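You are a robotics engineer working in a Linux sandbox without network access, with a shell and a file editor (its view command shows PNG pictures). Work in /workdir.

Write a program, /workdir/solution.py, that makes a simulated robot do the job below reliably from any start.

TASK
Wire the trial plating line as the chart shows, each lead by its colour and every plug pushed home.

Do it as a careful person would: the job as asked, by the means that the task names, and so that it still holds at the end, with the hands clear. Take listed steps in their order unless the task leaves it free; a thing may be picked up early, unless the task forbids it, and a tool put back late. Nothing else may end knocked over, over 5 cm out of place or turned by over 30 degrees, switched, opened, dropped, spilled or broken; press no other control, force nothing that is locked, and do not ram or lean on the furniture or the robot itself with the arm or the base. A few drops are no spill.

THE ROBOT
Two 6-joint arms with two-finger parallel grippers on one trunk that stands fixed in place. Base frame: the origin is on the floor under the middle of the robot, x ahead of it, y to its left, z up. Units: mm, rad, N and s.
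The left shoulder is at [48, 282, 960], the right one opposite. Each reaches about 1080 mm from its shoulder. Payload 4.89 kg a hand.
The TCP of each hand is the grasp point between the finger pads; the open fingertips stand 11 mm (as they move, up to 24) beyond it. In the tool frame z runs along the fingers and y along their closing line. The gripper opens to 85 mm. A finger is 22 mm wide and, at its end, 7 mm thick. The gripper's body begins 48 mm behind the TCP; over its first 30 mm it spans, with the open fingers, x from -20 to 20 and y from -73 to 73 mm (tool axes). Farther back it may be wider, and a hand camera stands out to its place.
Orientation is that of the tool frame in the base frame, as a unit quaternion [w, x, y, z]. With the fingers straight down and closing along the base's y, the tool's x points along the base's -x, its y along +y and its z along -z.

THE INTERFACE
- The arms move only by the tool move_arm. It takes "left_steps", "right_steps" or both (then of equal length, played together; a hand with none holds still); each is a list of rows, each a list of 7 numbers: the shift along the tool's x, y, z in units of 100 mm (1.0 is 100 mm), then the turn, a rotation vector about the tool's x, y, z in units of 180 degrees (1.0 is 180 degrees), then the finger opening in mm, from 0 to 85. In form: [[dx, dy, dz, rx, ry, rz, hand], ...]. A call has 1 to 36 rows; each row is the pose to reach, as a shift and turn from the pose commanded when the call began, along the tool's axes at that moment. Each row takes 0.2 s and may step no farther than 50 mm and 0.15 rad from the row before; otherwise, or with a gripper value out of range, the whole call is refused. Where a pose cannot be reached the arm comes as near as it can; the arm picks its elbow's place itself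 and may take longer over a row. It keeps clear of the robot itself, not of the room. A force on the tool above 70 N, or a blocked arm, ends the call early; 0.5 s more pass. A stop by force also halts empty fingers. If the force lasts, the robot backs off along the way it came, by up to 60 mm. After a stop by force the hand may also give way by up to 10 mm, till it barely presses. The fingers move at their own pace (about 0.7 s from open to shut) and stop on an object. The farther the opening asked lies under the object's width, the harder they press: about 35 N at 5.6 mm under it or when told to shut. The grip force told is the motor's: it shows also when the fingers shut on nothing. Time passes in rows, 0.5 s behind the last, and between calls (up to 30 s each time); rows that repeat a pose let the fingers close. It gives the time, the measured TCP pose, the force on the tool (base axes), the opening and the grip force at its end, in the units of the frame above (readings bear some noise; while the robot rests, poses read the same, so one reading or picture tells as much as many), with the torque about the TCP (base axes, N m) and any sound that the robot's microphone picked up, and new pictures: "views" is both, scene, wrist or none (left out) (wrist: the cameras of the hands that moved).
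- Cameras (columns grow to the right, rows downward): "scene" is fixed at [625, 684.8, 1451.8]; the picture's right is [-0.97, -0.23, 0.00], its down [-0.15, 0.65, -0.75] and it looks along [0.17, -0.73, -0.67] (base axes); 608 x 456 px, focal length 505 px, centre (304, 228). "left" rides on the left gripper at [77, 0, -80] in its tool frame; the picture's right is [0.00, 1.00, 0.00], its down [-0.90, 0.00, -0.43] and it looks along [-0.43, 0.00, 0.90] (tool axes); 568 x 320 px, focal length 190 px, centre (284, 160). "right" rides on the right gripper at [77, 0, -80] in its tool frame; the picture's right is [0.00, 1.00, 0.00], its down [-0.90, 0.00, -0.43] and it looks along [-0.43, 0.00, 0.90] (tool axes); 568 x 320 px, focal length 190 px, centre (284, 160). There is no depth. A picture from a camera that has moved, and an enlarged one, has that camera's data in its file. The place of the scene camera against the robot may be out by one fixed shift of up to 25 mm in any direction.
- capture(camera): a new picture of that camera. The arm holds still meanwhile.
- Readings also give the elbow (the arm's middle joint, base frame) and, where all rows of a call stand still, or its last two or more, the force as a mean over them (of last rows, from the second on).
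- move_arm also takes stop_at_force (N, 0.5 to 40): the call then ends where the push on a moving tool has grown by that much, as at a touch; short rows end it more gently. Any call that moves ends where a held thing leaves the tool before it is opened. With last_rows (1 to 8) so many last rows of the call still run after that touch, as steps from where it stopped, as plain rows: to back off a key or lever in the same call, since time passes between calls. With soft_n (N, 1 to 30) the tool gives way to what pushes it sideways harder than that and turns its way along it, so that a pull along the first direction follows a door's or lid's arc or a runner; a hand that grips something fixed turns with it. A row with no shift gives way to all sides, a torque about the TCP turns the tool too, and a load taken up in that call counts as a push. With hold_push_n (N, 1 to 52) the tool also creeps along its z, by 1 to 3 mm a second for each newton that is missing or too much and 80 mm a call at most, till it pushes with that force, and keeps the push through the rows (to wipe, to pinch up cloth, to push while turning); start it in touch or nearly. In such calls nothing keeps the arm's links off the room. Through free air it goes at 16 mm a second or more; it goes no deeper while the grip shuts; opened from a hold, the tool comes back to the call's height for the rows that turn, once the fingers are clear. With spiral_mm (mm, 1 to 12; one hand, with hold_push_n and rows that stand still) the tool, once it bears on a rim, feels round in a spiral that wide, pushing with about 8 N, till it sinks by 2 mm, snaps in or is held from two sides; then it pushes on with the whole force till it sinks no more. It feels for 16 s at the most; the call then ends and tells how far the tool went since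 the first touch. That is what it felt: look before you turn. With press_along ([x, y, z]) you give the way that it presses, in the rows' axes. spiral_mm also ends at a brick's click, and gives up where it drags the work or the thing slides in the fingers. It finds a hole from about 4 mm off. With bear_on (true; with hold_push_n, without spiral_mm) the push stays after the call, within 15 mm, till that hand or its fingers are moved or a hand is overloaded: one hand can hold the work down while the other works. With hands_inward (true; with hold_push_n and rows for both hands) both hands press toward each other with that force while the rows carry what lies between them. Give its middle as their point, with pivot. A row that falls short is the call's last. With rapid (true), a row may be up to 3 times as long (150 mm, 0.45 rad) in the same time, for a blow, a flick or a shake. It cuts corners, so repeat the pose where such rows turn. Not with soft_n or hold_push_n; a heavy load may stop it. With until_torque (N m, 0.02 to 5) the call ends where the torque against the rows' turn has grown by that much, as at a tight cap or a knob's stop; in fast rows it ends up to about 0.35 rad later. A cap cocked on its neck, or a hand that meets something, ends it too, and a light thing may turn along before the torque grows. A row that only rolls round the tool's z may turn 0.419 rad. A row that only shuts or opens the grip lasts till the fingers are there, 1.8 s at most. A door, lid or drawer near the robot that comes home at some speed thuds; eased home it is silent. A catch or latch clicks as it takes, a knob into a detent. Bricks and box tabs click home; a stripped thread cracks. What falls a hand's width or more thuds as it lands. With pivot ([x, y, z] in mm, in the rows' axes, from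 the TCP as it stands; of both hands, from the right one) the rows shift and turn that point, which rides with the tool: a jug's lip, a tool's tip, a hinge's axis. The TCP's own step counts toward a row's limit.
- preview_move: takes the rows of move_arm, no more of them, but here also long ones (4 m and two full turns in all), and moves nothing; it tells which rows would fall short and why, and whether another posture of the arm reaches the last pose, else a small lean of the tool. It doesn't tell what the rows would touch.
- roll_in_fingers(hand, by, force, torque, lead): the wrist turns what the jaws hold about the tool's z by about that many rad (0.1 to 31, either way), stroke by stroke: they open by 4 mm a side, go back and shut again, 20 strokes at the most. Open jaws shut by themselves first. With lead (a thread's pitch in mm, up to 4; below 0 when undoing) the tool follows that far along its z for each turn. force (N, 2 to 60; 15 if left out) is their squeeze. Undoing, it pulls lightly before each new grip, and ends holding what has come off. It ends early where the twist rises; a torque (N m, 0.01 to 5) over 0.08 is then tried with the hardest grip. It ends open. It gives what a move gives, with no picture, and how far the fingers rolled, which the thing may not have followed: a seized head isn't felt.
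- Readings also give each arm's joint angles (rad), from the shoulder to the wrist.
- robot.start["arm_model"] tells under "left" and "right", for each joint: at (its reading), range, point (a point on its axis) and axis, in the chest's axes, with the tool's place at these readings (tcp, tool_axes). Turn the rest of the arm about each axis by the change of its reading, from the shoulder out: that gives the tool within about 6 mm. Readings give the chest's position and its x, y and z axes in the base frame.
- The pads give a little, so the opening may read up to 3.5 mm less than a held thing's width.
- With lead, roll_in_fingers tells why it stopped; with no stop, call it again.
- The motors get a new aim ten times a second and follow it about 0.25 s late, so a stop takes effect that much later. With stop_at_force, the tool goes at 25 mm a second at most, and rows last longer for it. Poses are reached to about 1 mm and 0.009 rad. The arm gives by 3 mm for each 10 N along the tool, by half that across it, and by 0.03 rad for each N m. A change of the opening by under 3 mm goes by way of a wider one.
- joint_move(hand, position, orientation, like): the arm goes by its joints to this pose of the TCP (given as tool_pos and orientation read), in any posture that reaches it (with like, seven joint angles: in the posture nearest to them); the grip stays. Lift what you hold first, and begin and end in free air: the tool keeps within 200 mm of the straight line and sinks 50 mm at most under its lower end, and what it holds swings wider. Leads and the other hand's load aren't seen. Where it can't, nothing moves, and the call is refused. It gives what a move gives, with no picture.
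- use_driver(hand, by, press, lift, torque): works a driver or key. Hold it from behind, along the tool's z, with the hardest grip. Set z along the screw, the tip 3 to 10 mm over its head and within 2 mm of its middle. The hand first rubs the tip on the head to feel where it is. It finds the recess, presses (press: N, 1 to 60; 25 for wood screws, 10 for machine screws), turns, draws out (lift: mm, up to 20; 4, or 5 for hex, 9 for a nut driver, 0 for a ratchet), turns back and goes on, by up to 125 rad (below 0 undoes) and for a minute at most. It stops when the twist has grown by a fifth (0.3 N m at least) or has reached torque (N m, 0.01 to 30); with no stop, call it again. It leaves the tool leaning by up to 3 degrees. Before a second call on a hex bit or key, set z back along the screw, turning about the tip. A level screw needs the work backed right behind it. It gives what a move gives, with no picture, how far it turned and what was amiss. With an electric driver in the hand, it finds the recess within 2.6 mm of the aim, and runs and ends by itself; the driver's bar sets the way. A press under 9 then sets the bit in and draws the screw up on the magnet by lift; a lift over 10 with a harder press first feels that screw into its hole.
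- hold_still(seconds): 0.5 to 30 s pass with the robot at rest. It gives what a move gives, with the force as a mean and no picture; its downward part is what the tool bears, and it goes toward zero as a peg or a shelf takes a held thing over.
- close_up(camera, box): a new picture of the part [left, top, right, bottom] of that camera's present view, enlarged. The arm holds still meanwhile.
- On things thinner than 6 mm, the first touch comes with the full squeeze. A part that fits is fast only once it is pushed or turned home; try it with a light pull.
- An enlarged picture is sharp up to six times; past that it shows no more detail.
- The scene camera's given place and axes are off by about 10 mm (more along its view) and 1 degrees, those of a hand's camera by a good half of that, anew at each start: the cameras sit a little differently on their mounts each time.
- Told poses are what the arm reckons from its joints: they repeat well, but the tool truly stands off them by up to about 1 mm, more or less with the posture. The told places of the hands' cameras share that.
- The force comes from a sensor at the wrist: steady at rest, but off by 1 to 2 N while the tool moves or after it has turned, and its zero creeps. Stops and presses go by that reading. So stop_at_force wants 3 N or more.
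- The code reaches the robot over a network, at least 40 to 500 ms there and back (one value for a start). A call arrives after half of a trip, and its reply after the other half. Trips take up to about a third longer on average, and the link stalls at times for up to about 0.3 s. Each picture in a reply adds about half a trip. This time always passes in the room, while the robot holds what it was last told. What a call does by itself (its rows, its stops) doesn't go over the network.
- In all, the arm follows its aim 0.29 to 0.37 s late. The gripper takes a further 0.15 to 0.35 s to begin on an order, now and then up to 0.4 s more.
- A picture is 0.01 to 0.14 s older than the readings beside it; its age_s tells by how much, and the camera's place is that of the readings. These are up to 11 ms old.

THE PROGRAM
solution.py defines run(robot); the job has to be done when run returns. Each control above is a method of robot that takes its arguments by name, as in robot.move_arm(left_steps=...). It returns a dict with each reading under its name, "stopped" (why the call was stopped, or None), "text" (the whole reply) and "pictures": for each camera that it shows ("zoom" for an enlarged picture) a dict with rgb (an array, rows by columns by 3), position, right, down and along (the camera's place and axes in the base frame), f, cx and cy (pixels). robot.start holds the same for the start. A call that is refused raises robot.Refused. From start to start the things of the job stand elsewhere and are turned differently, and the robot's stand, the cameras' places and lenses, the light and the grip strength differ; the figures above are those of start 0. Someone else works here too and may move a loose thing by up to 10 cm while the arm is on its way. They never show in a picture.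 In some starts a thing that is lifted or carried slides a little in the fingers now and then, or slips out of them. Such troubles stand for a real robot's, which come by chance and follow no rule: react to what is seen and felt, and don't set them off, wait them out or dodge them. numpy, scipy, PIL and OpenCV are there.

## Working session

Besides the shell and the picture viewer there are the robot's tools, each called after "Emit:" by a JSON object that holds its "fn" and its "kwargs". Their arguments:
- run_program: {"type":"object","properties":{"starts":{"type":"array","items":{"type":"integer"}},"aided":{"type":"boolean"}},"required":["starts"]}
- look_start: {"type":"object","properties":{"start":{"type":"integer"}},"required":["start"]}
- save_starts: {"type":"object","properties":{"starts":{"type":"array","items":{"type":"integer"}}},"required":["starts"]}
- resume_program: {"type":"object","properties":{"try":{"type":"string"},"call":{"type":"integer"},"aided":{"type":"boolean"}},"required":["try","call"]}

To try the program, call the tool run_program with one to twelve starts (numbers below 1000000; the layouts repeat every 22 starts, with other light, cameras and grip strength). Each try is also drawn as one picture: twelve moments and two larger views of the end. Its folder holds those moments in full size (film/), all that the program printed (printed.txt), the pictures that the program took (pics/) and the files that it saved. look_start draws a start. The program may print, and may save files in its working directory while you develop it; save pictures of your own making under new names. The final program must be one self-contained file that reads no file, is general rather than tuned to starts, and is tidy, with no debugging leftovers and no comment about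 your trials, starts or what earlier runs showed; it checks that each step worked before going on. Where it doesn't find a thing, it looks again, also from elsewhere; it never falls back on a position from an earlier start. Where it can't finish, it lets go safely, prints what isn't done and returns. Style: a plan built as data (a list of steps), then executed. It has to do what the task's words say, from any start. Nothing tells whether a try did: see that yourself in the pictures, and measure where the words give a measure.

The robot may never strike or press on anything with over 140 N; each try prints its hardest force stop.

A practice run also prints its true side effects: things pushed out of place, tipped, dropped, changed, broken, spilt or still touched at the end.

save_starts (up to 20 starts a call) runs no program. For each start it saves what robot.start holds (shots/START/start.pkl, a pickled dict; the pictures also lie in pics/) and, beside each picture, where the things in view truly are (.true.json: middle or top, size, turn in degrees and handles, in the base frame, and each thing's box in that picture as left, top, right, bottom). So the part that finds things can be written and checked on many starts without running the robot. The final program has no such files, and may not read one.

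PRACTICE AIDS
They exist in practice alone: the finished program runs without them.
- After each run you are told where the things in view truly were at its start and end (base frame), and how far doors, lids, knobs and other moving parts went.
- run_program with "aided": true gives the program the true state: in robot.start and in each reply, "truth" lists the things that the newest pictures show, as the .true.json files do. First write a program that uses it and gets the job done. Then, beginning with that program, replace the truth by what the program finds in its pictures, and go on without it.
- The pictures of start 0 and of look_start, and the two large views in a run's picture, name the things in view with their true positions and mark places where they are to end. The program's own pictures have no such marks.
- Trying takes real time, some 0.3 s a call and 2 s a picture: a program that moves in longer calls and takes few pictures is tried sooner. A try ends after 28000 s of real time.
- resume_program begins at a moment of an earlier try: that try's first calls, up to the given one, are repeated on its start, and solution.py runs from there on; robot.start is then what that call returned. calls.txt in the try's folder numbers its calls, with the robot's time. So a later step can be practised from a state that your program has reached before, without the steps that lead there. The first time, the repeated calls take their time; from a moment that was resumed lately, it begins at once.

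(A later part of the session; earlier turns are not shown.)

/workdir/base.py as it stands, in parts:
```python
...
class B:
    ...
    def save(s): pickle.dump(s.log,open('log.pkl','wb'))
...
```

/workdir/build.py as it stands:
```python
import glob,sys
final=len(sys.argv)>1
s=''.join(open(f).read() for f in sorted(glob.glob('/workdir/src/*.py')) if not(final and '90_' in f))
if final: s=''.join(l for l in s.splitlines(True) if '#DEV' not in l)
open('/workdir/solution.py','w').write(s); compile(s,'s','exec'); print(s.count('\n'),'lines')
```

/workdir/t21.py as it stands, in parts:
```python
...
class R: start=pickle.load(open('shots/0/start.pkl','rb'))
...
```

View /workdir/runs/021_start460/film.png

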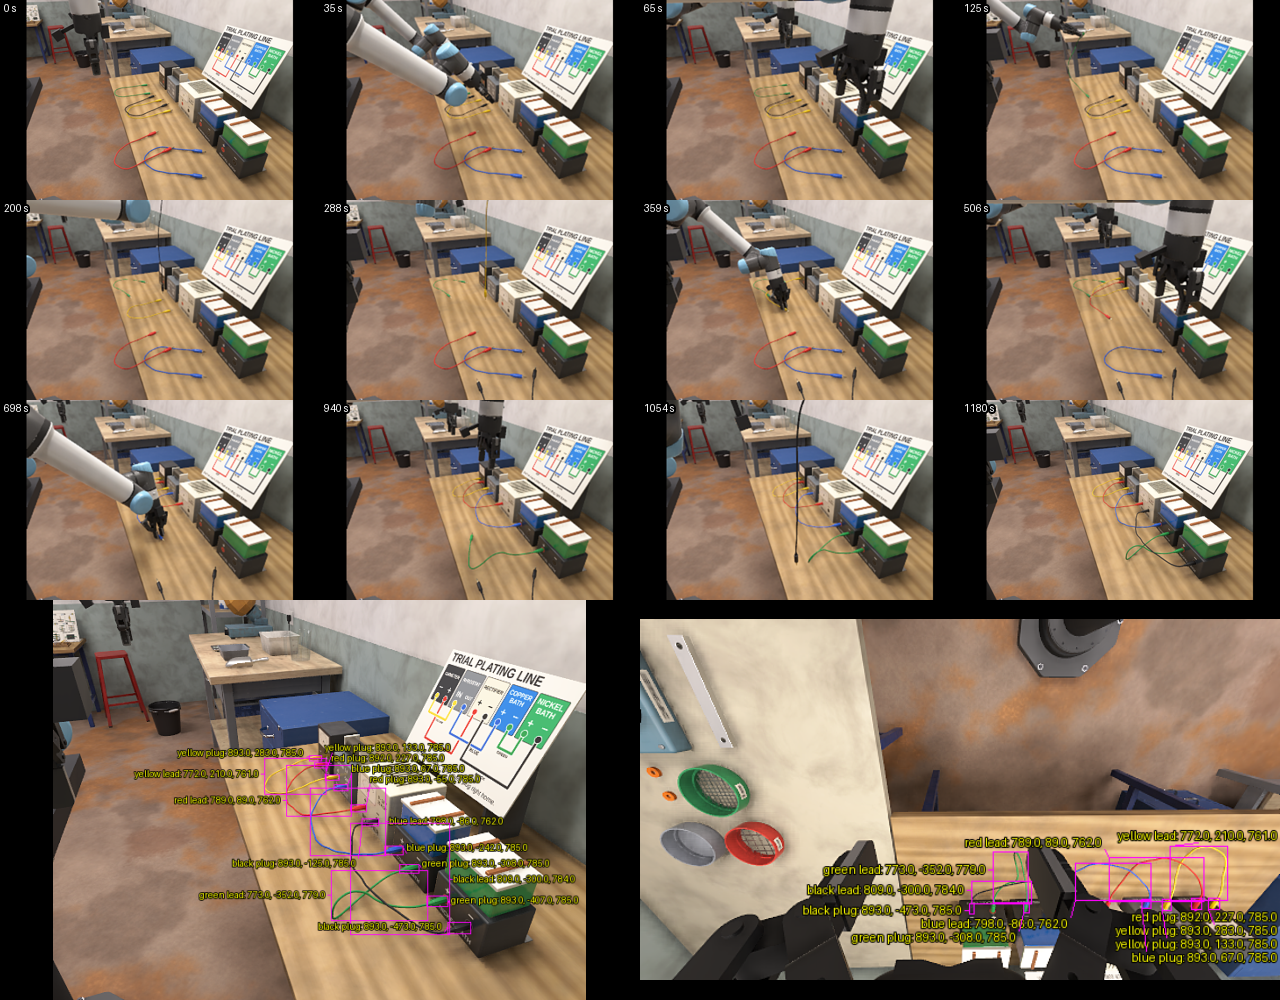

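```bash
cd /workdir; ls runs/021_start460; ls runs/021_start460/pics | tail -24; ls runs/021_start460/film; tail -20 runs/021_start460/calls.txt | cut -c1-200; grep -c -i snap runs/021_start4*/calls.txt
```

```text
calls.txt
film
film.png
pics
printed.txt
solution.py
456_zoom.json
456_zoom.png
458_zoom.json
458_zoom.png
465_zoom.json
465_zoom.png
472_zoom.json
472_zoom.png
474_zoom.json
474_zoom.png
475_zoom.json
475_zoom.png
476_zoom.json
476_zoom.png
477_zoom.json
477_zoom.png
479_zoom.json
479_zoom.png
480_zoom.json
480_zoom.png
481_zoom.json
481_zoom.png
482_zoom.json
482_zoom.png
00_0s.png
01_35s.png
02_65s.png
03_125s.png
04_200s.png
05_288s.png
06_359s.png
07_506s.png
08_698s.png
09_940s.png
10_1054s.png
11_1180s.png
412 1136.8 s move_arm
413 1137.2 s close_up
414 1143.5 s move_arm
415 1145.8 s move_arm
416 1151.6 s move_arm
417 1153.4 s move_arm
418 1157.2 s move_arm
419 1159.2 s move_arm
420 1159.7 s close_up
421 1163.3 s move_arm
422 1163.8 s close_up
423 1164.5 s close_up
424 1165.3 s close_up
425 1166.0 s close_up
426 1169.7 s move_arm
427 1170.2 s close_up
428 1170.9 s close_up
429 1171.6 s close_up
430 1172.3 s close_up
431 1179.5 s move_arm
runs/021_start441/calls.txt:0
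runs/021_start442/calls.txt:0
runs/021_start444/calls.txt:0
runs/021_start446/calls.txt:0
runs/021_start447/calls.txt:0
runs/021_start451/calls.txt:0
runs/021_start452/calls.txt:0
runs/021_start453/calls.txt:0
runs/021_start456/calls.txt:0
runs/021_start458/calls.txt:0
runs/021_start459/calls.txt:0
runs/021_start460/calls.txt:0
```

```bash
cd /workdir && python3 - <<'E'
from PIL import Image
import json
ims=[Image.open(f'runs/021_start460/pics/{n}_zoom.png') for n in (474,479)]
print([i.size for i in ims])
W=max(i.width for i in ims); 
o=Image.new('RGB',(W*2,sum(i.height for i in ims)*2))
y=0
for i in ims:
    o.paste(i.resize((i.width*2,i.height*2),Image.LANCZOS),(0,y)); y+=i.height*2
o.save('v/b.png')
E
ls runs/021_start460/pics | grep -c true; ls runs | head -30
```

```text
[(568, 320), (568, 320)]
0
003_start0
004_start0
004_start13
004_start5
005_start0
006_start0
007_start1
007_start12
007_start14
007_start19
007_start2
007_start7
008_start0
008_start1
009_start0
009_start14
010_start17
010_start22
010_start3
010_start36
010_start4
010_start6
011_start17
012_start10
012_start11
012_start15
012_start16
012_start27
012_start36
012_start8
```

View /workdir/v/b.png

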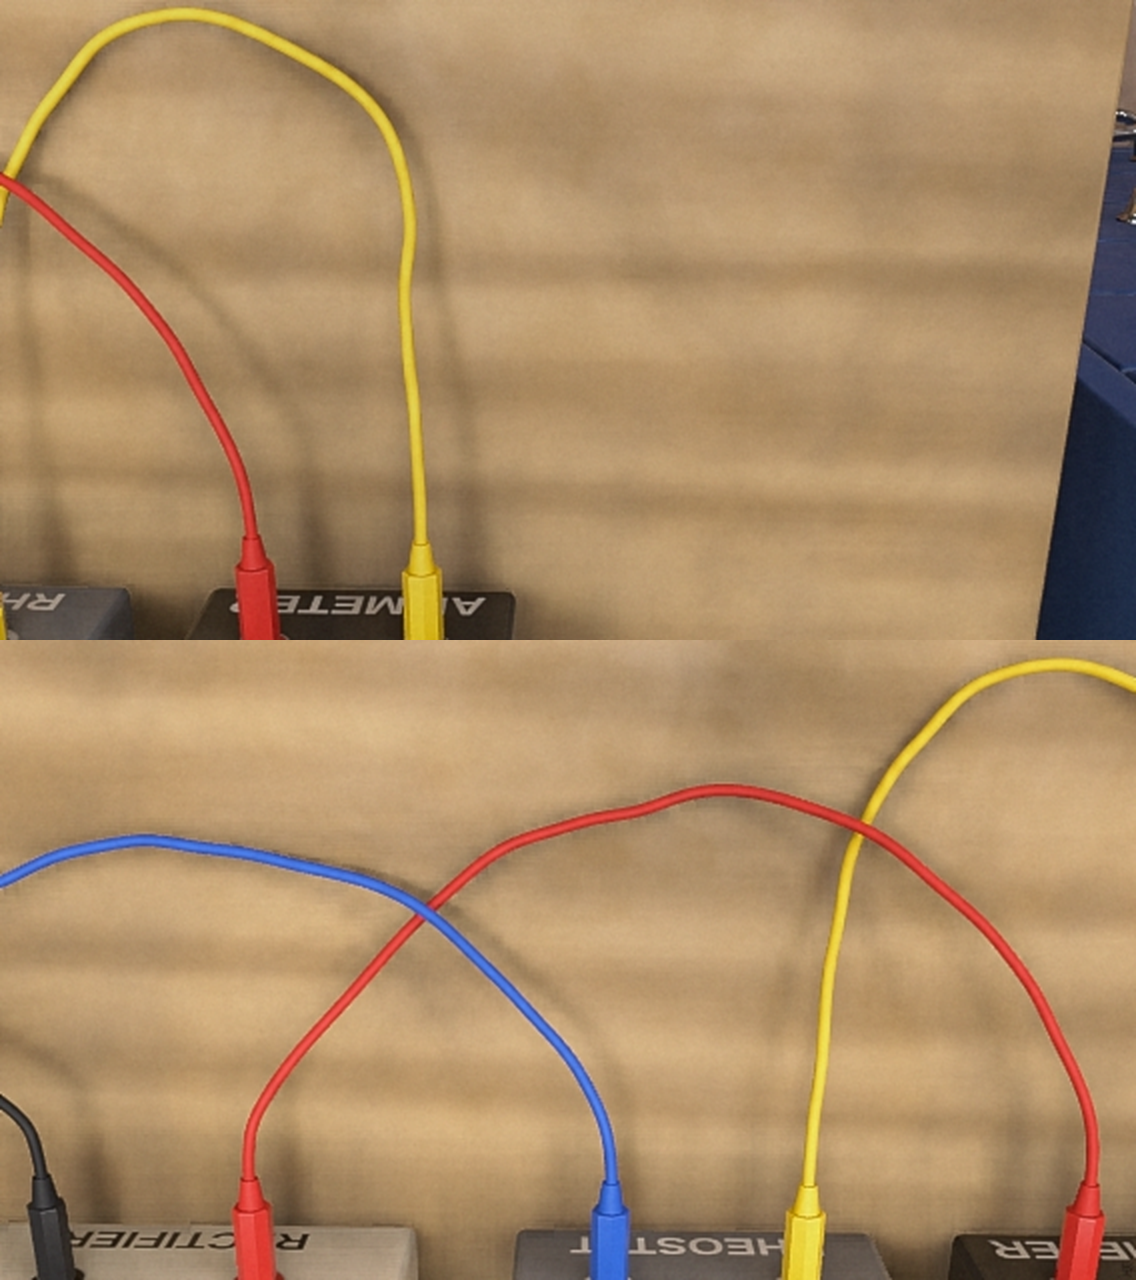

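```bash
cd /workdir && cp solution.py final_v1.py && python3 - <<'E'
L=[l.split() for l in open('runs/021_start460/calls.txt') if l[0].isdigit()]
p=0
out=[]
for l in L:
    t=float(l[1])
    if 400<t<620: out.append(f"{l[0]}:{t:.0f}:{l[3][:2]}({t-p:.1f})")
    p=t
print(' '.join(out))
E
cat src/90_dev.py; cat lg.sh; head -3 runs/021_start460/calls.txt
```

```text
155:401:mo(4.6) 156:402:cl(0.5) 157:402:cl(0.7) 158:403:cl(0.7) 159:404:cl(0.7) 160:408:mo(3.7) 161:408:cl(0.5) 162:409:cl(0.7) 163:409:cl(0.7) 164:410:cl(0.7) 165:416:mo(6.3) 166:417:cl(0.4) 167:419:mo(2.3) 168:420:cl(0.5) 169:423:mo(3.2) 170:425:mo(2.3) 171:426:mo(1.3) 172:428:mo(1.8) 173:432:mo(4.2) 174:454:mo(21.4) 175:460:mo(5.9) 176:466:mo(6.0) 177:471:mo(5.7) 178:472:cl(0.5) 179:478:mo(6.4) 180:481:mo(2.3) 181:487:mo(6.8) 182:489:mo(1.7) 183:493:mo(3.9) 184:495:mo(2.4) 185:496:cl(0.5) 186:500:mo(3.9) 187:500:cl(0.4) 188:501:cl(0.7) 189:502:cl(0.8) 190:502:cl(0.7) 191:506:mo(3.7) 192:506:cl(0.4) 193:507:cl(0.7) 194:508:cl(0.7) 195:509:cl(0.8) 196:515:mo(6.6) 197:516:cl(0.5) 198:518:mo(2.2) 199:518:cl(0.5) 200:521:mo(2.5) 201:523:mo(2.2) 202:524:mo(1.3) 203:526:mo(2.0) 204:531:mo(4.2) 205:536:mo(5.0) 206:537:mo(1.6) 207:539:mo(2.1) 208:540:cl(0.5) 209:546:mo(6.2) 210:548:mo(2.3) 211:555:mo(7.0) 212:558:mo(2.5) 213:562:mo(3.8) 214:567:mo(4.9) 215:567:cl(0.5) 216:572:mo(4.5) 217:572:cl(0.4) 218:573:cl(0.8) 219:574:cl(0.7) 220:574:cl(0.7) 221:577:mo(2.9) 222:578:cl(0.5) 223:578:cl(0.7) 224:579:cl(0.7) 225:580:cl(0.7) 226:586:mo(6.3) 227:586:cl(0.5) 228:589:mo(2.4) 229:589:cl(0.5) 230:592:mo(2.2) 231:594:mo(2.2) 232:595:mo(1.3) 233:597:mo(1.8) 234:601:mo(4.3)


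import pickle, time
np.set_printoptions(suppress=True,precision=1,linewidth=200)
_D={'n':0}
def bgr(a): return np.ascontiguousarray(np.clip(a,0,255).astype(np.uint8)[...,::-1])
PAL={'red':(0,0,255),'yellow':(0,220,255),'green':(0,170,0),'blue':(255,80,0),'black':(0,0,0)}
def drawmap(m,plugs=None):
    im=np.full((*m.masks['red'].shape,3),215,np.uint8)
    for c in COLOURS: im[m.masks[c]]=PAL[c]
    for p in plugs if plugs is not None else [p for c in COLOURS for p in m.plugs(c)]:
        a,b=[tuple(int(x) for x in (q[:2]-m.low)[::-1]) for q in (p.centre,p.along(31))]
        cv2.line(im,a,b,(255,0,255),2); cv2.circle(im,a,2,(255,255,255),-1)
    return np.ascontiguousarray(im[::-1,::-1])
def drawfit(v,p,im=None,col=(255,0,255)):
    im=bgr(v.rgb) if im is None else im
    pts,n=plug_outline(v,p)
    for q in v.pixels(p.centre+pts@p.axes.T): cv2.circle(im,tuple(int(x) for x in (q*16).round()),12,col,-1,cv2.LINE_AA,4)
    return im
def _s(a):
    if isinstance(a,Plug): return f'<{a.colour} {a.centre} yaw {a.yaw:.1f} pitch {a.pitch:.1f}>'
    if isinstance(a,(float,np.floating)): return f'{a:.2f}'
    if isinstance(a,tuple) and len(a)==2 and getattr(a[1],'shape',0)==(3,3): return f'pose{a[0]}'
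    if isinstance(a,list) and a and isinstance(a[0],Plug): return _s(getattr(a[0],'landed',a[-1]))
    if isinstance(a,Connection): return f'{a.colour}{a.number}'
    return str(a)
def dev_log(job,*a):
    with open('log.txt','a') as F: F.write(f"[{job.rig.state['clock']:.0f}] "+' '.join(map(_s,a))+'\n')
def dev_reply(rig):
    t=[l[:260] for l in rig.state['text'].split('\n') if 'out of reach' in l or ('heard' in l and 'snap' not in l)]
    s=rig.state['stopped']
    if s and 'as much as was asked' not in s and 'sank' not in s: t.append(s)
    if t:
        with open('log.txt','a') as F: F.write(f"[{rig.state['clock']:.0f}]  REPLY {t} {rig.gap('left')} {rig.gap('right')}\n")
def _save(tag,im,data=None):
    _D['n']+=1; name=f"d{_D['n']:03d}_{tag}"
    cv2.imwrite(name+'.jpg',im,[1,88])
    if data is not None:
        with open('log.pkl','ab') as F: pickle.dump((name,data,None),F)
    return name
def _v(v): return {**vars(v),'rgb':cv2.imencode('.png',v.rgb)[1]}
def dev_map(job,views):
    im=drawmap(job.map,[p for c in COLOURS for p in job.loose[c]])
    (x0,y0,_),(x1,y1,_)=job.corners
    cv2.rectangle(im,(int(640-y1),0),(int(640-y0),int(-x0)),(120,120,120),1)
    dev_log(job,'MAP',_save('map',im,dict(views=[_v(v) for v in views],wood=dict(job.wood),conn=[dict(vars(c)) for c in job.connections],origin=job.rig.origin,axes=job.rig.axes)),np.ravel(job.corners)[[0,1,4]],' '.join('-' if c.proud is None else '%.1f'%c.proud for c in job.connections))
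def dev_truth(job,hand,n):
    if 'truth' in job.rig.robot.start:
        for k in range(n):
            T=job.rig.robot.capture(camera='scene')['truth']
            dev_log(job,' truth',job.held.carried(*grip_frame(job.rig.pose(hand))).along(CONE_END),[(np.array(t['centre'])-job.rig.origin,t.get('tilt')) for t in T if t['name']==job.held.colour+' plug'])
def dev_near(job,near,found,view):
    if not found: dev_log(job,' near',_save('near',np.hstack([cv2.resize(drawmap(near),(320,320)),bgr(view.rgb)[::-1,::-1]]),dict(views=[_v(view)],wood=dict(job.wood))))
def dev_fit(job,tag,views,plug,share,save=True):
    if save: dev_log(job,' fit',_save(tag,np.hstack([drawfit(v,plug)[::-1,::-1] for v in views]),dict(views=[_v(v) for v in views],wood=dict(job.wood),plug=vars(plug))),plug,share)

_play=Rig.play
def _faulty(self,rows,**o):
    if 'truth' in self.robot.start:
        g=_D.setdefault('rng',np.random.default_rng(int(self.robot.start['left_tool_pos'][0]*10)))
        for h,r in rows.items():
            if self.opening[h]==SHUT and self.gap(h)>8 and len(r)>8 and o.get('stop_at_force') in (None,CAUGHT) and _D.get('drops',0)<4 and g.random()<0.09:
                _D['drops']=_D.get('drops',0)+1
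                _play(self,{h:r[:g.integers(2,len(r))]},**o); _play(self,{h:[[0,0,0,0,0,0,22]]*3}); _play(self,{h:[[0,0,0,0,0,0,0]]})
                with open('log.txt','a') as F: F.write(f"[{self.state['clock']:.0f}]  DROP {self.pose(h)[0]} {self.gap(h)}\n")
                self.state=dict(self.state,stopped='dropped for a test'); return self.state['stopped']
    return _play(self,rows,**o)
Rig.play=_faulty
grep -v -E "options|survey |inspect |\] touch" runs/$1/log.txt | sed -e 's/; the commanded.*//' | cut -c1-${2:-150}
1 1.9 s move_arm
2 2.4 s capture
3 3.1 s close_up
```

```bash
cd /workdir && ls runs/020_start347 | head -20; grep -n '#DEV' src/*.py | cut -c1-220
```

```text
calls.txt
d001_map.jpg
d002_pick.jpg
d003_map.jpg
d004_pick.jpg
d005_map.jpg
d006_pick.jpg
d007_held.jpg
d008_measure1.jpg
d009_measure1.jpg
d010_map.jpg
d011_pick.jpg
d012_held.jpg
d013_measure3.jpg
d014_map.jpg
d015_pick.jpg
d016_held.jpg
d017_measure5.jpg
d018_map.jpg
d019_pick.jpg
src/20_rig.py:44:        dev_reply(self)#DEV
src/60_job.py:112:        dev_map(self, views)#DEV
src/60_job.py:126:        dev_fit(self, f'measure{connection.number}', [view], plug, share, connection.proud is None or connection.proud > 1.5 or view.place[2] < 400)#DEV
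src/60_job.py:169:        dev_log(self, 'touch', higher)#DEV
src/60_job.py:186:            dev_log(self, ' guard', rig.pose(hand), rig.force(hand), rig.gap(hand), stopped[:130])#DEV
src/60_job.py:208:            dev_log(self, ' hangs', rig.pose(hand), rig.force(hand), unloaded)#DEV
src/60_job.py:226:        dev_near(self, near, found, views[0])#DEV
src/60_job.py:235:        dev_fit(self, 'pick', views, plug, share)#DEV
src/60_job.py:291:        dev_fit(self, 'held', [view], plug, share); dev_log(self, ' held', held.centre - PLUG_IN_HAND, held.pitch, held.yaw, self.rig.gap(hand))#DEV
src/60_job.py:313:            dev_near(self, near, [], view)#DEV
src/60_job.py:319:        dev_log(self, ' pinch', rig.gap(hand))#DEV
src/60_job.py:332:        dev_log(self, ' push', str(self.rig.state['stopped']).split('): ')[-1][:25], self.rig.state.get('heard'), self.rig.state.get(f'the {hand} tool went since the first touch'))#DEV
src/60_job.py:339:        dev_log(self, ' press_on', bool(self.rig.state['stopped']), self.rig.state.get('heard'), self.rig.force(hand))#DEV
src/60_job.py:353:            dev_log(self, ' touch x', rig.pose(hand)[0] - touching[0])#DEV
src/60_job.py:356:            dev_log(self, ' depth', rig.pose(hand)[0] - touching[0])#DEV
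src/70_plan.py:165:                way[0].landed, way[0].curve = place, curve#DEV
src/70_plan.py:192:            way[0].landed, way[0].curve = landed, curve#DEV
src/70_plan.py:371:            dev_log(job, 'options', colour, round(costs[colour]), cost, steps and steps[-1].action.__name__)#DEV
src/70_plan.py:398:            dev_log(job, step.action.__name__, *[a for a in step.arguments if a is not job and not callable(a)])#DEV
src/70_plan.py:402:            dev_log(job, 'TROUBLE', trouble, '' if isinstance(trouble, Trouble) else __import__('traceback').format_exc())#DEV
```

```bash
cd /workdir && cat > solution.py <<'E'
import numpy as np
def run(robot):
    def show(tag):
        r=robot.capture(camera='scene')
        T=r['truth']
        print(tag,[(t['name'],t.get('centre')) for t in T if t['name'] in('red plug','yellow plug')], r['left_ft_force'],r['right_ft_force'])
    s=robot.start
    print(s['text'][:1500]); 
    h='left' if s['left_finger_gap']<20 else 'right'
    print(h,s[h+'_tool_pos'],s[h+'_orientation'],s.get('heard'))
    show('after push')
    r=robot.move_arm(**{h+'_steps':[[0,0,0,0,0,0,22]]}); print(r[h+'_tool_pos'],r.get('heard'))
    show('opened')
    r=robot.move_arm(**{h+'_steps':[[0,0,-.23*k,0,0,0,22] for k in (1,2,3)]},stop_at_force=6); print(r['stopped'],r.get('heard'))
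    show('away')
    robot.hold_still(seconds=30)
    show('later')
E
```

```text
(no output)
```

Emit:
{"fn": "resume_program", "kwargs": {"try": "021_start460", "call": 211, "aided": true}}

```text
start 460: the program crashed; ended at 556 s after 1 calls; force stops 0; side effects: red lead b is still touched; picture: runs/022_start460/film.png
truly, at the start (base frame, mm): red lead middle [596.0, -271.0, 738.0]; red plug middle [705.0, -186.0, 746.0], turned -78.0 degrees; red plug middle [731.0, -302.0, 747.0], turned -78.0 degrees; yellow lead middle [704.0, 12.0, 743.0]; yellow plug middle [826.0, 78.0, 746.0], turned -87.0 degrees; yellow plug middle [832.0, -42.0, 746.0], turned -87.0 degrees; blue lead middle [702.0, -340.0, 743.0]; blue plug middle [841.0, -350.0, 746.0], turned -120.0 degrees; blue plug middle [781.0, -455.0, 746.0], turned -120.0 degrees; green lead middle [674.0, 258.0, 743.0]; green plug middle [807.0, 299.0, 746.0], turned -98.0 degrees; green plug middle [790.0, 181.0, 746.0], turned -98.0 degrees; black lead middle [699.0, 42.0, 744.0]; black plug middle [801.0, 135.0, 746.0], turned -73.0 degrees; black plug middle [839.0, 20.0, 746.0], turned -75.0 degrees
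truly, at the end (base frame, mm): red lead middle [789.0, 89.0, 763.0]; red plug middle [892.0, 227.0, 785.0], turned -90.0 degrees; red plug middle [893.0, -55.0, 785.0], turned -90.0 degrees; yellow lead middle [772.0, 210.0, 761.0]; yellow plug middle [893.0, 283.0, 785.0], turned -90.0 degrees; yellow plug middle [893.0, 133.0, 785.0], turned -90.0 degrees; blue lead middle [702.0, -340.0, 743.0]; blue plug middle [841.0, -350.0, 746.0], turned -120.0 degrees; blue plug middle [781.0, -455.0, 746.0], turned -120.0 degrees; green lead middle [669.0, 365.0, 744.0]; green plug middle [675.0, 190.0, 747.0], turned 17.0 degrees; green plug middle [809.0, 350.0, 747.0], turned 46.0 degrees; black lead middle [709.0, -569.0, 743.0]; black plug middle [642.0, -445.0, 746.0], turned -1.0 degrees; black plug middle [840.0, -462.0, 747.0], turned -39.0 degrees
truly, parts that move: top parts cabinet drawer slides from 0 (shut) to 365 (open) mm: 0 at the start, 0 to 0 on the way, 0 at the end
clock: 555.4
left_tool_pos: [885.4, -55.7, 805.9]
left_orientation: [0.099, 0.006, 0.995, 0.013]
left_ft_force: [-1.2, 0.3, 0.4]
left_mean force: [-10.34, 1.88, 0.43]
left_wrist_torque: [-0.03, 0.02, 0.03]
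left_finger_gap: 12.7
left_grasp_force: 24.6
left_joint angles: [0.407, 1.353, 0.0, 0.286, 1.812, 1.672, 0.387]
left_elbow: [437.9, 249.0, 1052.0]
right_tool_pos: [389.3, -521.9, 1140.8]
right_orientation: [-0.001, 0.0, 1.0, 0.002]
right_ft_force: [-0.8, -5.3, -1.4]
right_mean force: [-0.72, -5.36, -1.43]
right_wrist_torque: [0.93, -0.01, -0.07]
right_finger_gap: 85.2
right_grasp_force: 0.0
right_joint angles: [-0.7, -0.417, 0.0, 1.899, 1.48, 1.569, -0.7]
right_elbow: [-67.0, -303.9, 1349.1]
left joints allow a turn about the tool's z of: [3.316, -2.618]
the left tool went since the first touch: [10.8, -0.1, 0.3]
chest position: [-0.0, 0.2, 959.9]
chest axes: [[1.0, 0.0, 0.0001], [0.0, 1.0, 0.0], [-0.0001, 0.0, 1.0]]
heard: snap
stopped in row 2 (left hand): it sank and bears again, or is held from two sides; the commanded pose is now the measured one
left [885.4, -55.7, 805.9] [0.099, 0.006, 0.995, 0.013] snap
Traceback (most recent call last):
  File "solution.py", line 11, in run
    show('after push')
    ~~~~^^^^^^^^^^^^^^
  File "solution.py", line 6, in show
    print(tag,[(t['name'],t.get('centre')) for t in T if t['name'] in('red plug','yellow plug')], r['left_ft_force'],r['right_ft_force'])
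                                                                                                  ~^^^^^^^^^^^^^^^^^
KeyError: 'left_ft_force'
```

```bash
cd /workdir && cat > solution.py <<'E'
import numpy as np
from scipy.spatial.transform import Rotation
def run(robot):
    def show(tag):
        T=robot.capture(camera='left')['truth']
        print(tag,[(t['name'][0],t.get('centre')) for t in T if t['name'] in('red plug','yellow plug')])
    s=robot.start
    print([l for l in s['text'].split('\n') if l.startswith(('left_tool','left_ft','left_mean','left_fi','left_gr','the left','heard','stopped'))]); 
    h='left'
    w,x,y,z=s['left_orientation']; R=Rotation.from_quat([x,y,z,w]).as_matrix(); d=R.T@[1,0,0]
    show('after push')
    for k in range(4):
        r=robot.move_arm(left_steps=[[*(d*0.0075*j),0,0,0,0] for j in (1,2,2)],stop_at_force=30); print(r['left_tool_pos'],r['left_ft_force'],r.get('heard'))
        show('pressed')
    r=robot.move_arm(left_steps=[[*(R.T@r['left_ft_force']*0.0015),0,0,0,0]]); print(r['left_tool_pos'],r['left_ft_force'],r.get('heard'))
    r=robot.move_arm(**{h+'_steps':[[0,0,0,0,0,0,22]]}); print(r[h+'_tool_pos'],r.get('heard'))
    show('opened')
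    r=robot.move_arm(**{h+'_steps':[[0,0,-.23*k,0,0,0,22] for k in (1,2,3)]},stop_at_force=6); print(r['stopped'],r.get('heard'))
    show('away')
E
```

```text
(no output)
```

Emit:
{"fn": "resume_program", "kwargs": {"try": "021_start460", "call": 181, "aided": true}}

```text
start 460: the program ran to its end; ended at 507 s after 14 calls; force stops 0; side effects: none; picture: runs/023_start460/film.png
truly, at the start (base frame, mm): red lead middle [596.0, -271.0, 738.0]; red plug middle [705.0, -186.0, 746.0], turned -78.0 degrees; red plug middle [731.0, -302.0, 747.0], turned -78.0 degrees; yellow lead middle [704.0, 12.0, 743.0]; yellow plug middle [826.0, 78.0, 746.0], turned -87.0 degrees; yellow plug middle [832.0, -42.0, 746.0], turned -87.0 degrees; blue lead middle [702.0, -340.0, 743.0]; blue plug middle [841.0, -350.0, 746.0], turned -120.0 degrees; blue plug middle [781.0, -455.0, 746.0], turned -120.0 degrees; green lead middle [674.0, 258.0, 743.0]; green plug middle [807.0, 299.0, 746.0], turned -98.0 degrees; green plug middle [790.0, 181.0, 746.0], turned -98.0 degrees; black lead middle [699.0, 42.0, 744.0]; black plug middle [801.0, 135.0, 746.0], turned -73.0 degrees; black plug middle [839.0, 20.0, 746.0], turned -75.0 degrees
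truly, at the end (base frame, mm): red lead middle [725.0, 136.0, 756.0]; red plug middle [892.0, 227.0, 785.0], turned -90.0 degrees; red plug middle [720.0, -60.0, 747.0], turned -159.0 degrees; yellow lead middle [772.0, 210.0, 762.0]; yellow plug middle [893.0, 283.0, 785.0], turned -90.0 degrees; yellow plug middle [893.0, 133.0, 785.0], turned -90.0 degrees; blue lead middle [702.0, -340.0, 743.0]; blue plug middle [841.0, -350.0, 746.0], turned -120.0 degrees; blue plug middle [781.0, -455.0, 746.0], turned -120.0 degrees; green lead middle [669.0, 365.0, 744.0]; green plug middle [675.0, 190.0, 747.0], turned 17.0 degrees; green plug middle [809.0, 350.0, 747.0], turned 46.0 degrees; black lead middle [709.0, -569.0, 743.0]; black plug middle [642.0, -445.0, 746.0], turned -1.0 degrees; black plug middle [840.0, -462.0, 747.0], turned -39.0 degrees
truly, parts that move: top parts cabinet drawer slides from 0 (shut) to 365 (open) mm: 0 at the start, 0 to 0 on the way, 0 at the end
['left_tool_pos: [890.1, 226.7, 807.0]', 'left_ft_force: [-3.7, 1.0, 1.6]', 'left_mean force: [-10.54, 1.08, 1.34]', 'left_finger_gap: 12.7', 'left_grasp_force: 24.6', 'the left tool went since the first touch: [12.4, 0.1, 0.2]', 'heard: snap', 'stopped in row 2 (left hand): it sank and bears again, or is held from two sides; the commanded pose is now the measured one']
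after push [('r', [892.0, 227.0, 785.0]), ('r', [720.0, -60.0, 747.0]), ('y', [893.0, 283.0, 785.0]), ('y', [893.0, 133.0, 785.0])]
[889.8, 226.6, 807.0] [-3.3, 1.7, 1.7] None
pressed [('r', [892.0, 227.0, 785.0]), ('r', [720.0, -60.0, 747.0]), ('y', [893.0, 283.0, 785.0]), ('y', [893.0, 133.0, 785.0])]
[890.7, 226.7, 807.0] [-7.0, 1.0, 1.2] None
pressed [('r', [893.0, 227.0, 785.0]), ('r', [720.0, -60.0, 747.0]), ('y', [893.0, 283.0, 785.0]), ('y', [893.0, 133.0, 785.0])]
[890.7, 226.8, 806.8] [-16.8, 2.9, 2.9] None
pressed [('r', [893.0, 227.0, 785.0]), ('r', [720.0, -60.0, 747.0]), ('y', [893.0, 283.0, 785.0]), ('y', [893.0, 133.0, 785.0])]
[891.2, 226.9, 806.6] [-11.9, 3.2, 2.6] None
pressed [('r', [893.0, 227.0, 785.0]), ('r', [720.0, -60.0, 747.0]), ('y', [893.0, 283.0, 785.0]), ('y', [893.0, 133.0, 785.0])]
[891.0, 227.0, 806.7] [5.0, -1.7, -1.5] None
[890.9, 226.9, 806.7] None
opened [('r', [892.0, 227.0, 785.0]), ('r', [720.0, -60.0, 747.0]), ('y', [893.0, 283.0, 785.0]), ('y', [893.0, 133.0, 785.0])]
None None
away [('r', [892.0, 227.0, 785.0]), ('r', [720.0, -60.0, 747.0]), ('y', [893.0, 283.0, 785.0]), ('y', [893.0, 133.0, 785.0])]
```

```bash
cd /workdir && python3 build.py final && cmp solution.py final_v1.py && cmp solution.py runs/021_start460/solution.py && echo same; for r in runs/015_* runs/018_* runs/020_*; do echo -n "$(basename $r):$(grep -E ' push | press_on ' $r/log.txt | grep -c snap) "; done; echo; grep -h ' press_on ' runs/015_*/log.txt runs/018_*/log.txt runs/020_*/log.txt | cut -c1-100; grep -h ' push ' runs/015_*/log.txt runs/018_*/log.txt runs/020_*/log.txt | grep -v snap | cut -c1-100; cat runs/021_*/printed.txt | sort | uniq -c
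```

```text
1644 lines
same
015_start110:10 015_start111:10 015_start112:10 015_start113:10 015_start114:10 015_start116:10 015_start117:0 015_start122:10 015_start123:10 015_start127:10 015_start130:10 018_start117:10 018_start225:8 018_start228:10 018_start229:10 018_start230:10 018_start231:10 018_start234:10 018_start235:10 018_start236:10 018_start238:10 018_start239:10 018_start241:10 020_start225:10 020_start330:10 020_start333:10 020_start335:10 020_start338:10 020_start339:10 020_start340:10 020_start344:10 020_start345:10 020_start347:10 
[920]  press_on False None [-17.7   2.    2.1]
[1001]  press_on False snap [-29.9  -0.1   4.4]
[915]  press_on False snap [-24.6  -1.    2.9]
[1091]  press_on False snap [-27.8   0.7   3.6]
[547]  press_on True snap [-5.  -0.2  2.6]
[896]  press_on True snap [-3.  -1.4  0. ]
[747]  press_on False snap [-23.7   3.3   0.8]
[718]  press_on True snap [-1.9 -0.5 -0.3]
[916]  press_on False snap [-26.9  -1.3   3.9]
[998]  push it sank and bears again,  None [3.7, 0.8, 1.1]
[912]  push it sank and bears again,  None [11.8, 0.2, 2.9]
[1088]  push it sank and bears again,  None [12.4, -1.0, 2.8]
[976]  push None None [0.3, 0.9, 5.9]
[544]  push None None [4.4, 0.5, -2.6]
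[893]  push None None [3.6, 1.1, -2.7]
[745]  push it sank and bears again,  None [12.2, 0.1, 3.9]
[715]  push it sank and bears again,  None [15.3, 0.2, 3.6]
[913]  push None None [5.0, -1.2, -1.0]
     12 All ten plugs are home.
     12 The chart, from left to right: yellow, red, yellow, blue, red, black, blue, green, green, black
      1 pick_up: something lies under the fingers
```

```bash
cd /workdir && python3 - <<'E'
from PIL import Image, ImageDraw
import glob,os
runs=sorted(glob.glob('runs/021_*'))
w,h=340,191
o=Image.new('RGB',(w*4,h*len(runs)))
for k,r in enumerate(runs):
    z=sorted(glob.glob(r+'/pics/*_zoom.png'))[-8:]
    order=[z[0],z[4],z[2],z[6]]
    for j,f in enumerate(order):
        o.paste(Image.open(f).rotate(180).resize((w,h),Image.LANCZOS),(j*w,k*h))
    ImageDraw.Draw(o).text((4,k*h+170),r[-3:],fill=(0,0,0))
o.crop((0,0,w*4,h*6)).save('v/b.png'); o.crop((0,h*6,w*4,h*12)).save('v/c.png')
E
```

```text
(no output)
```

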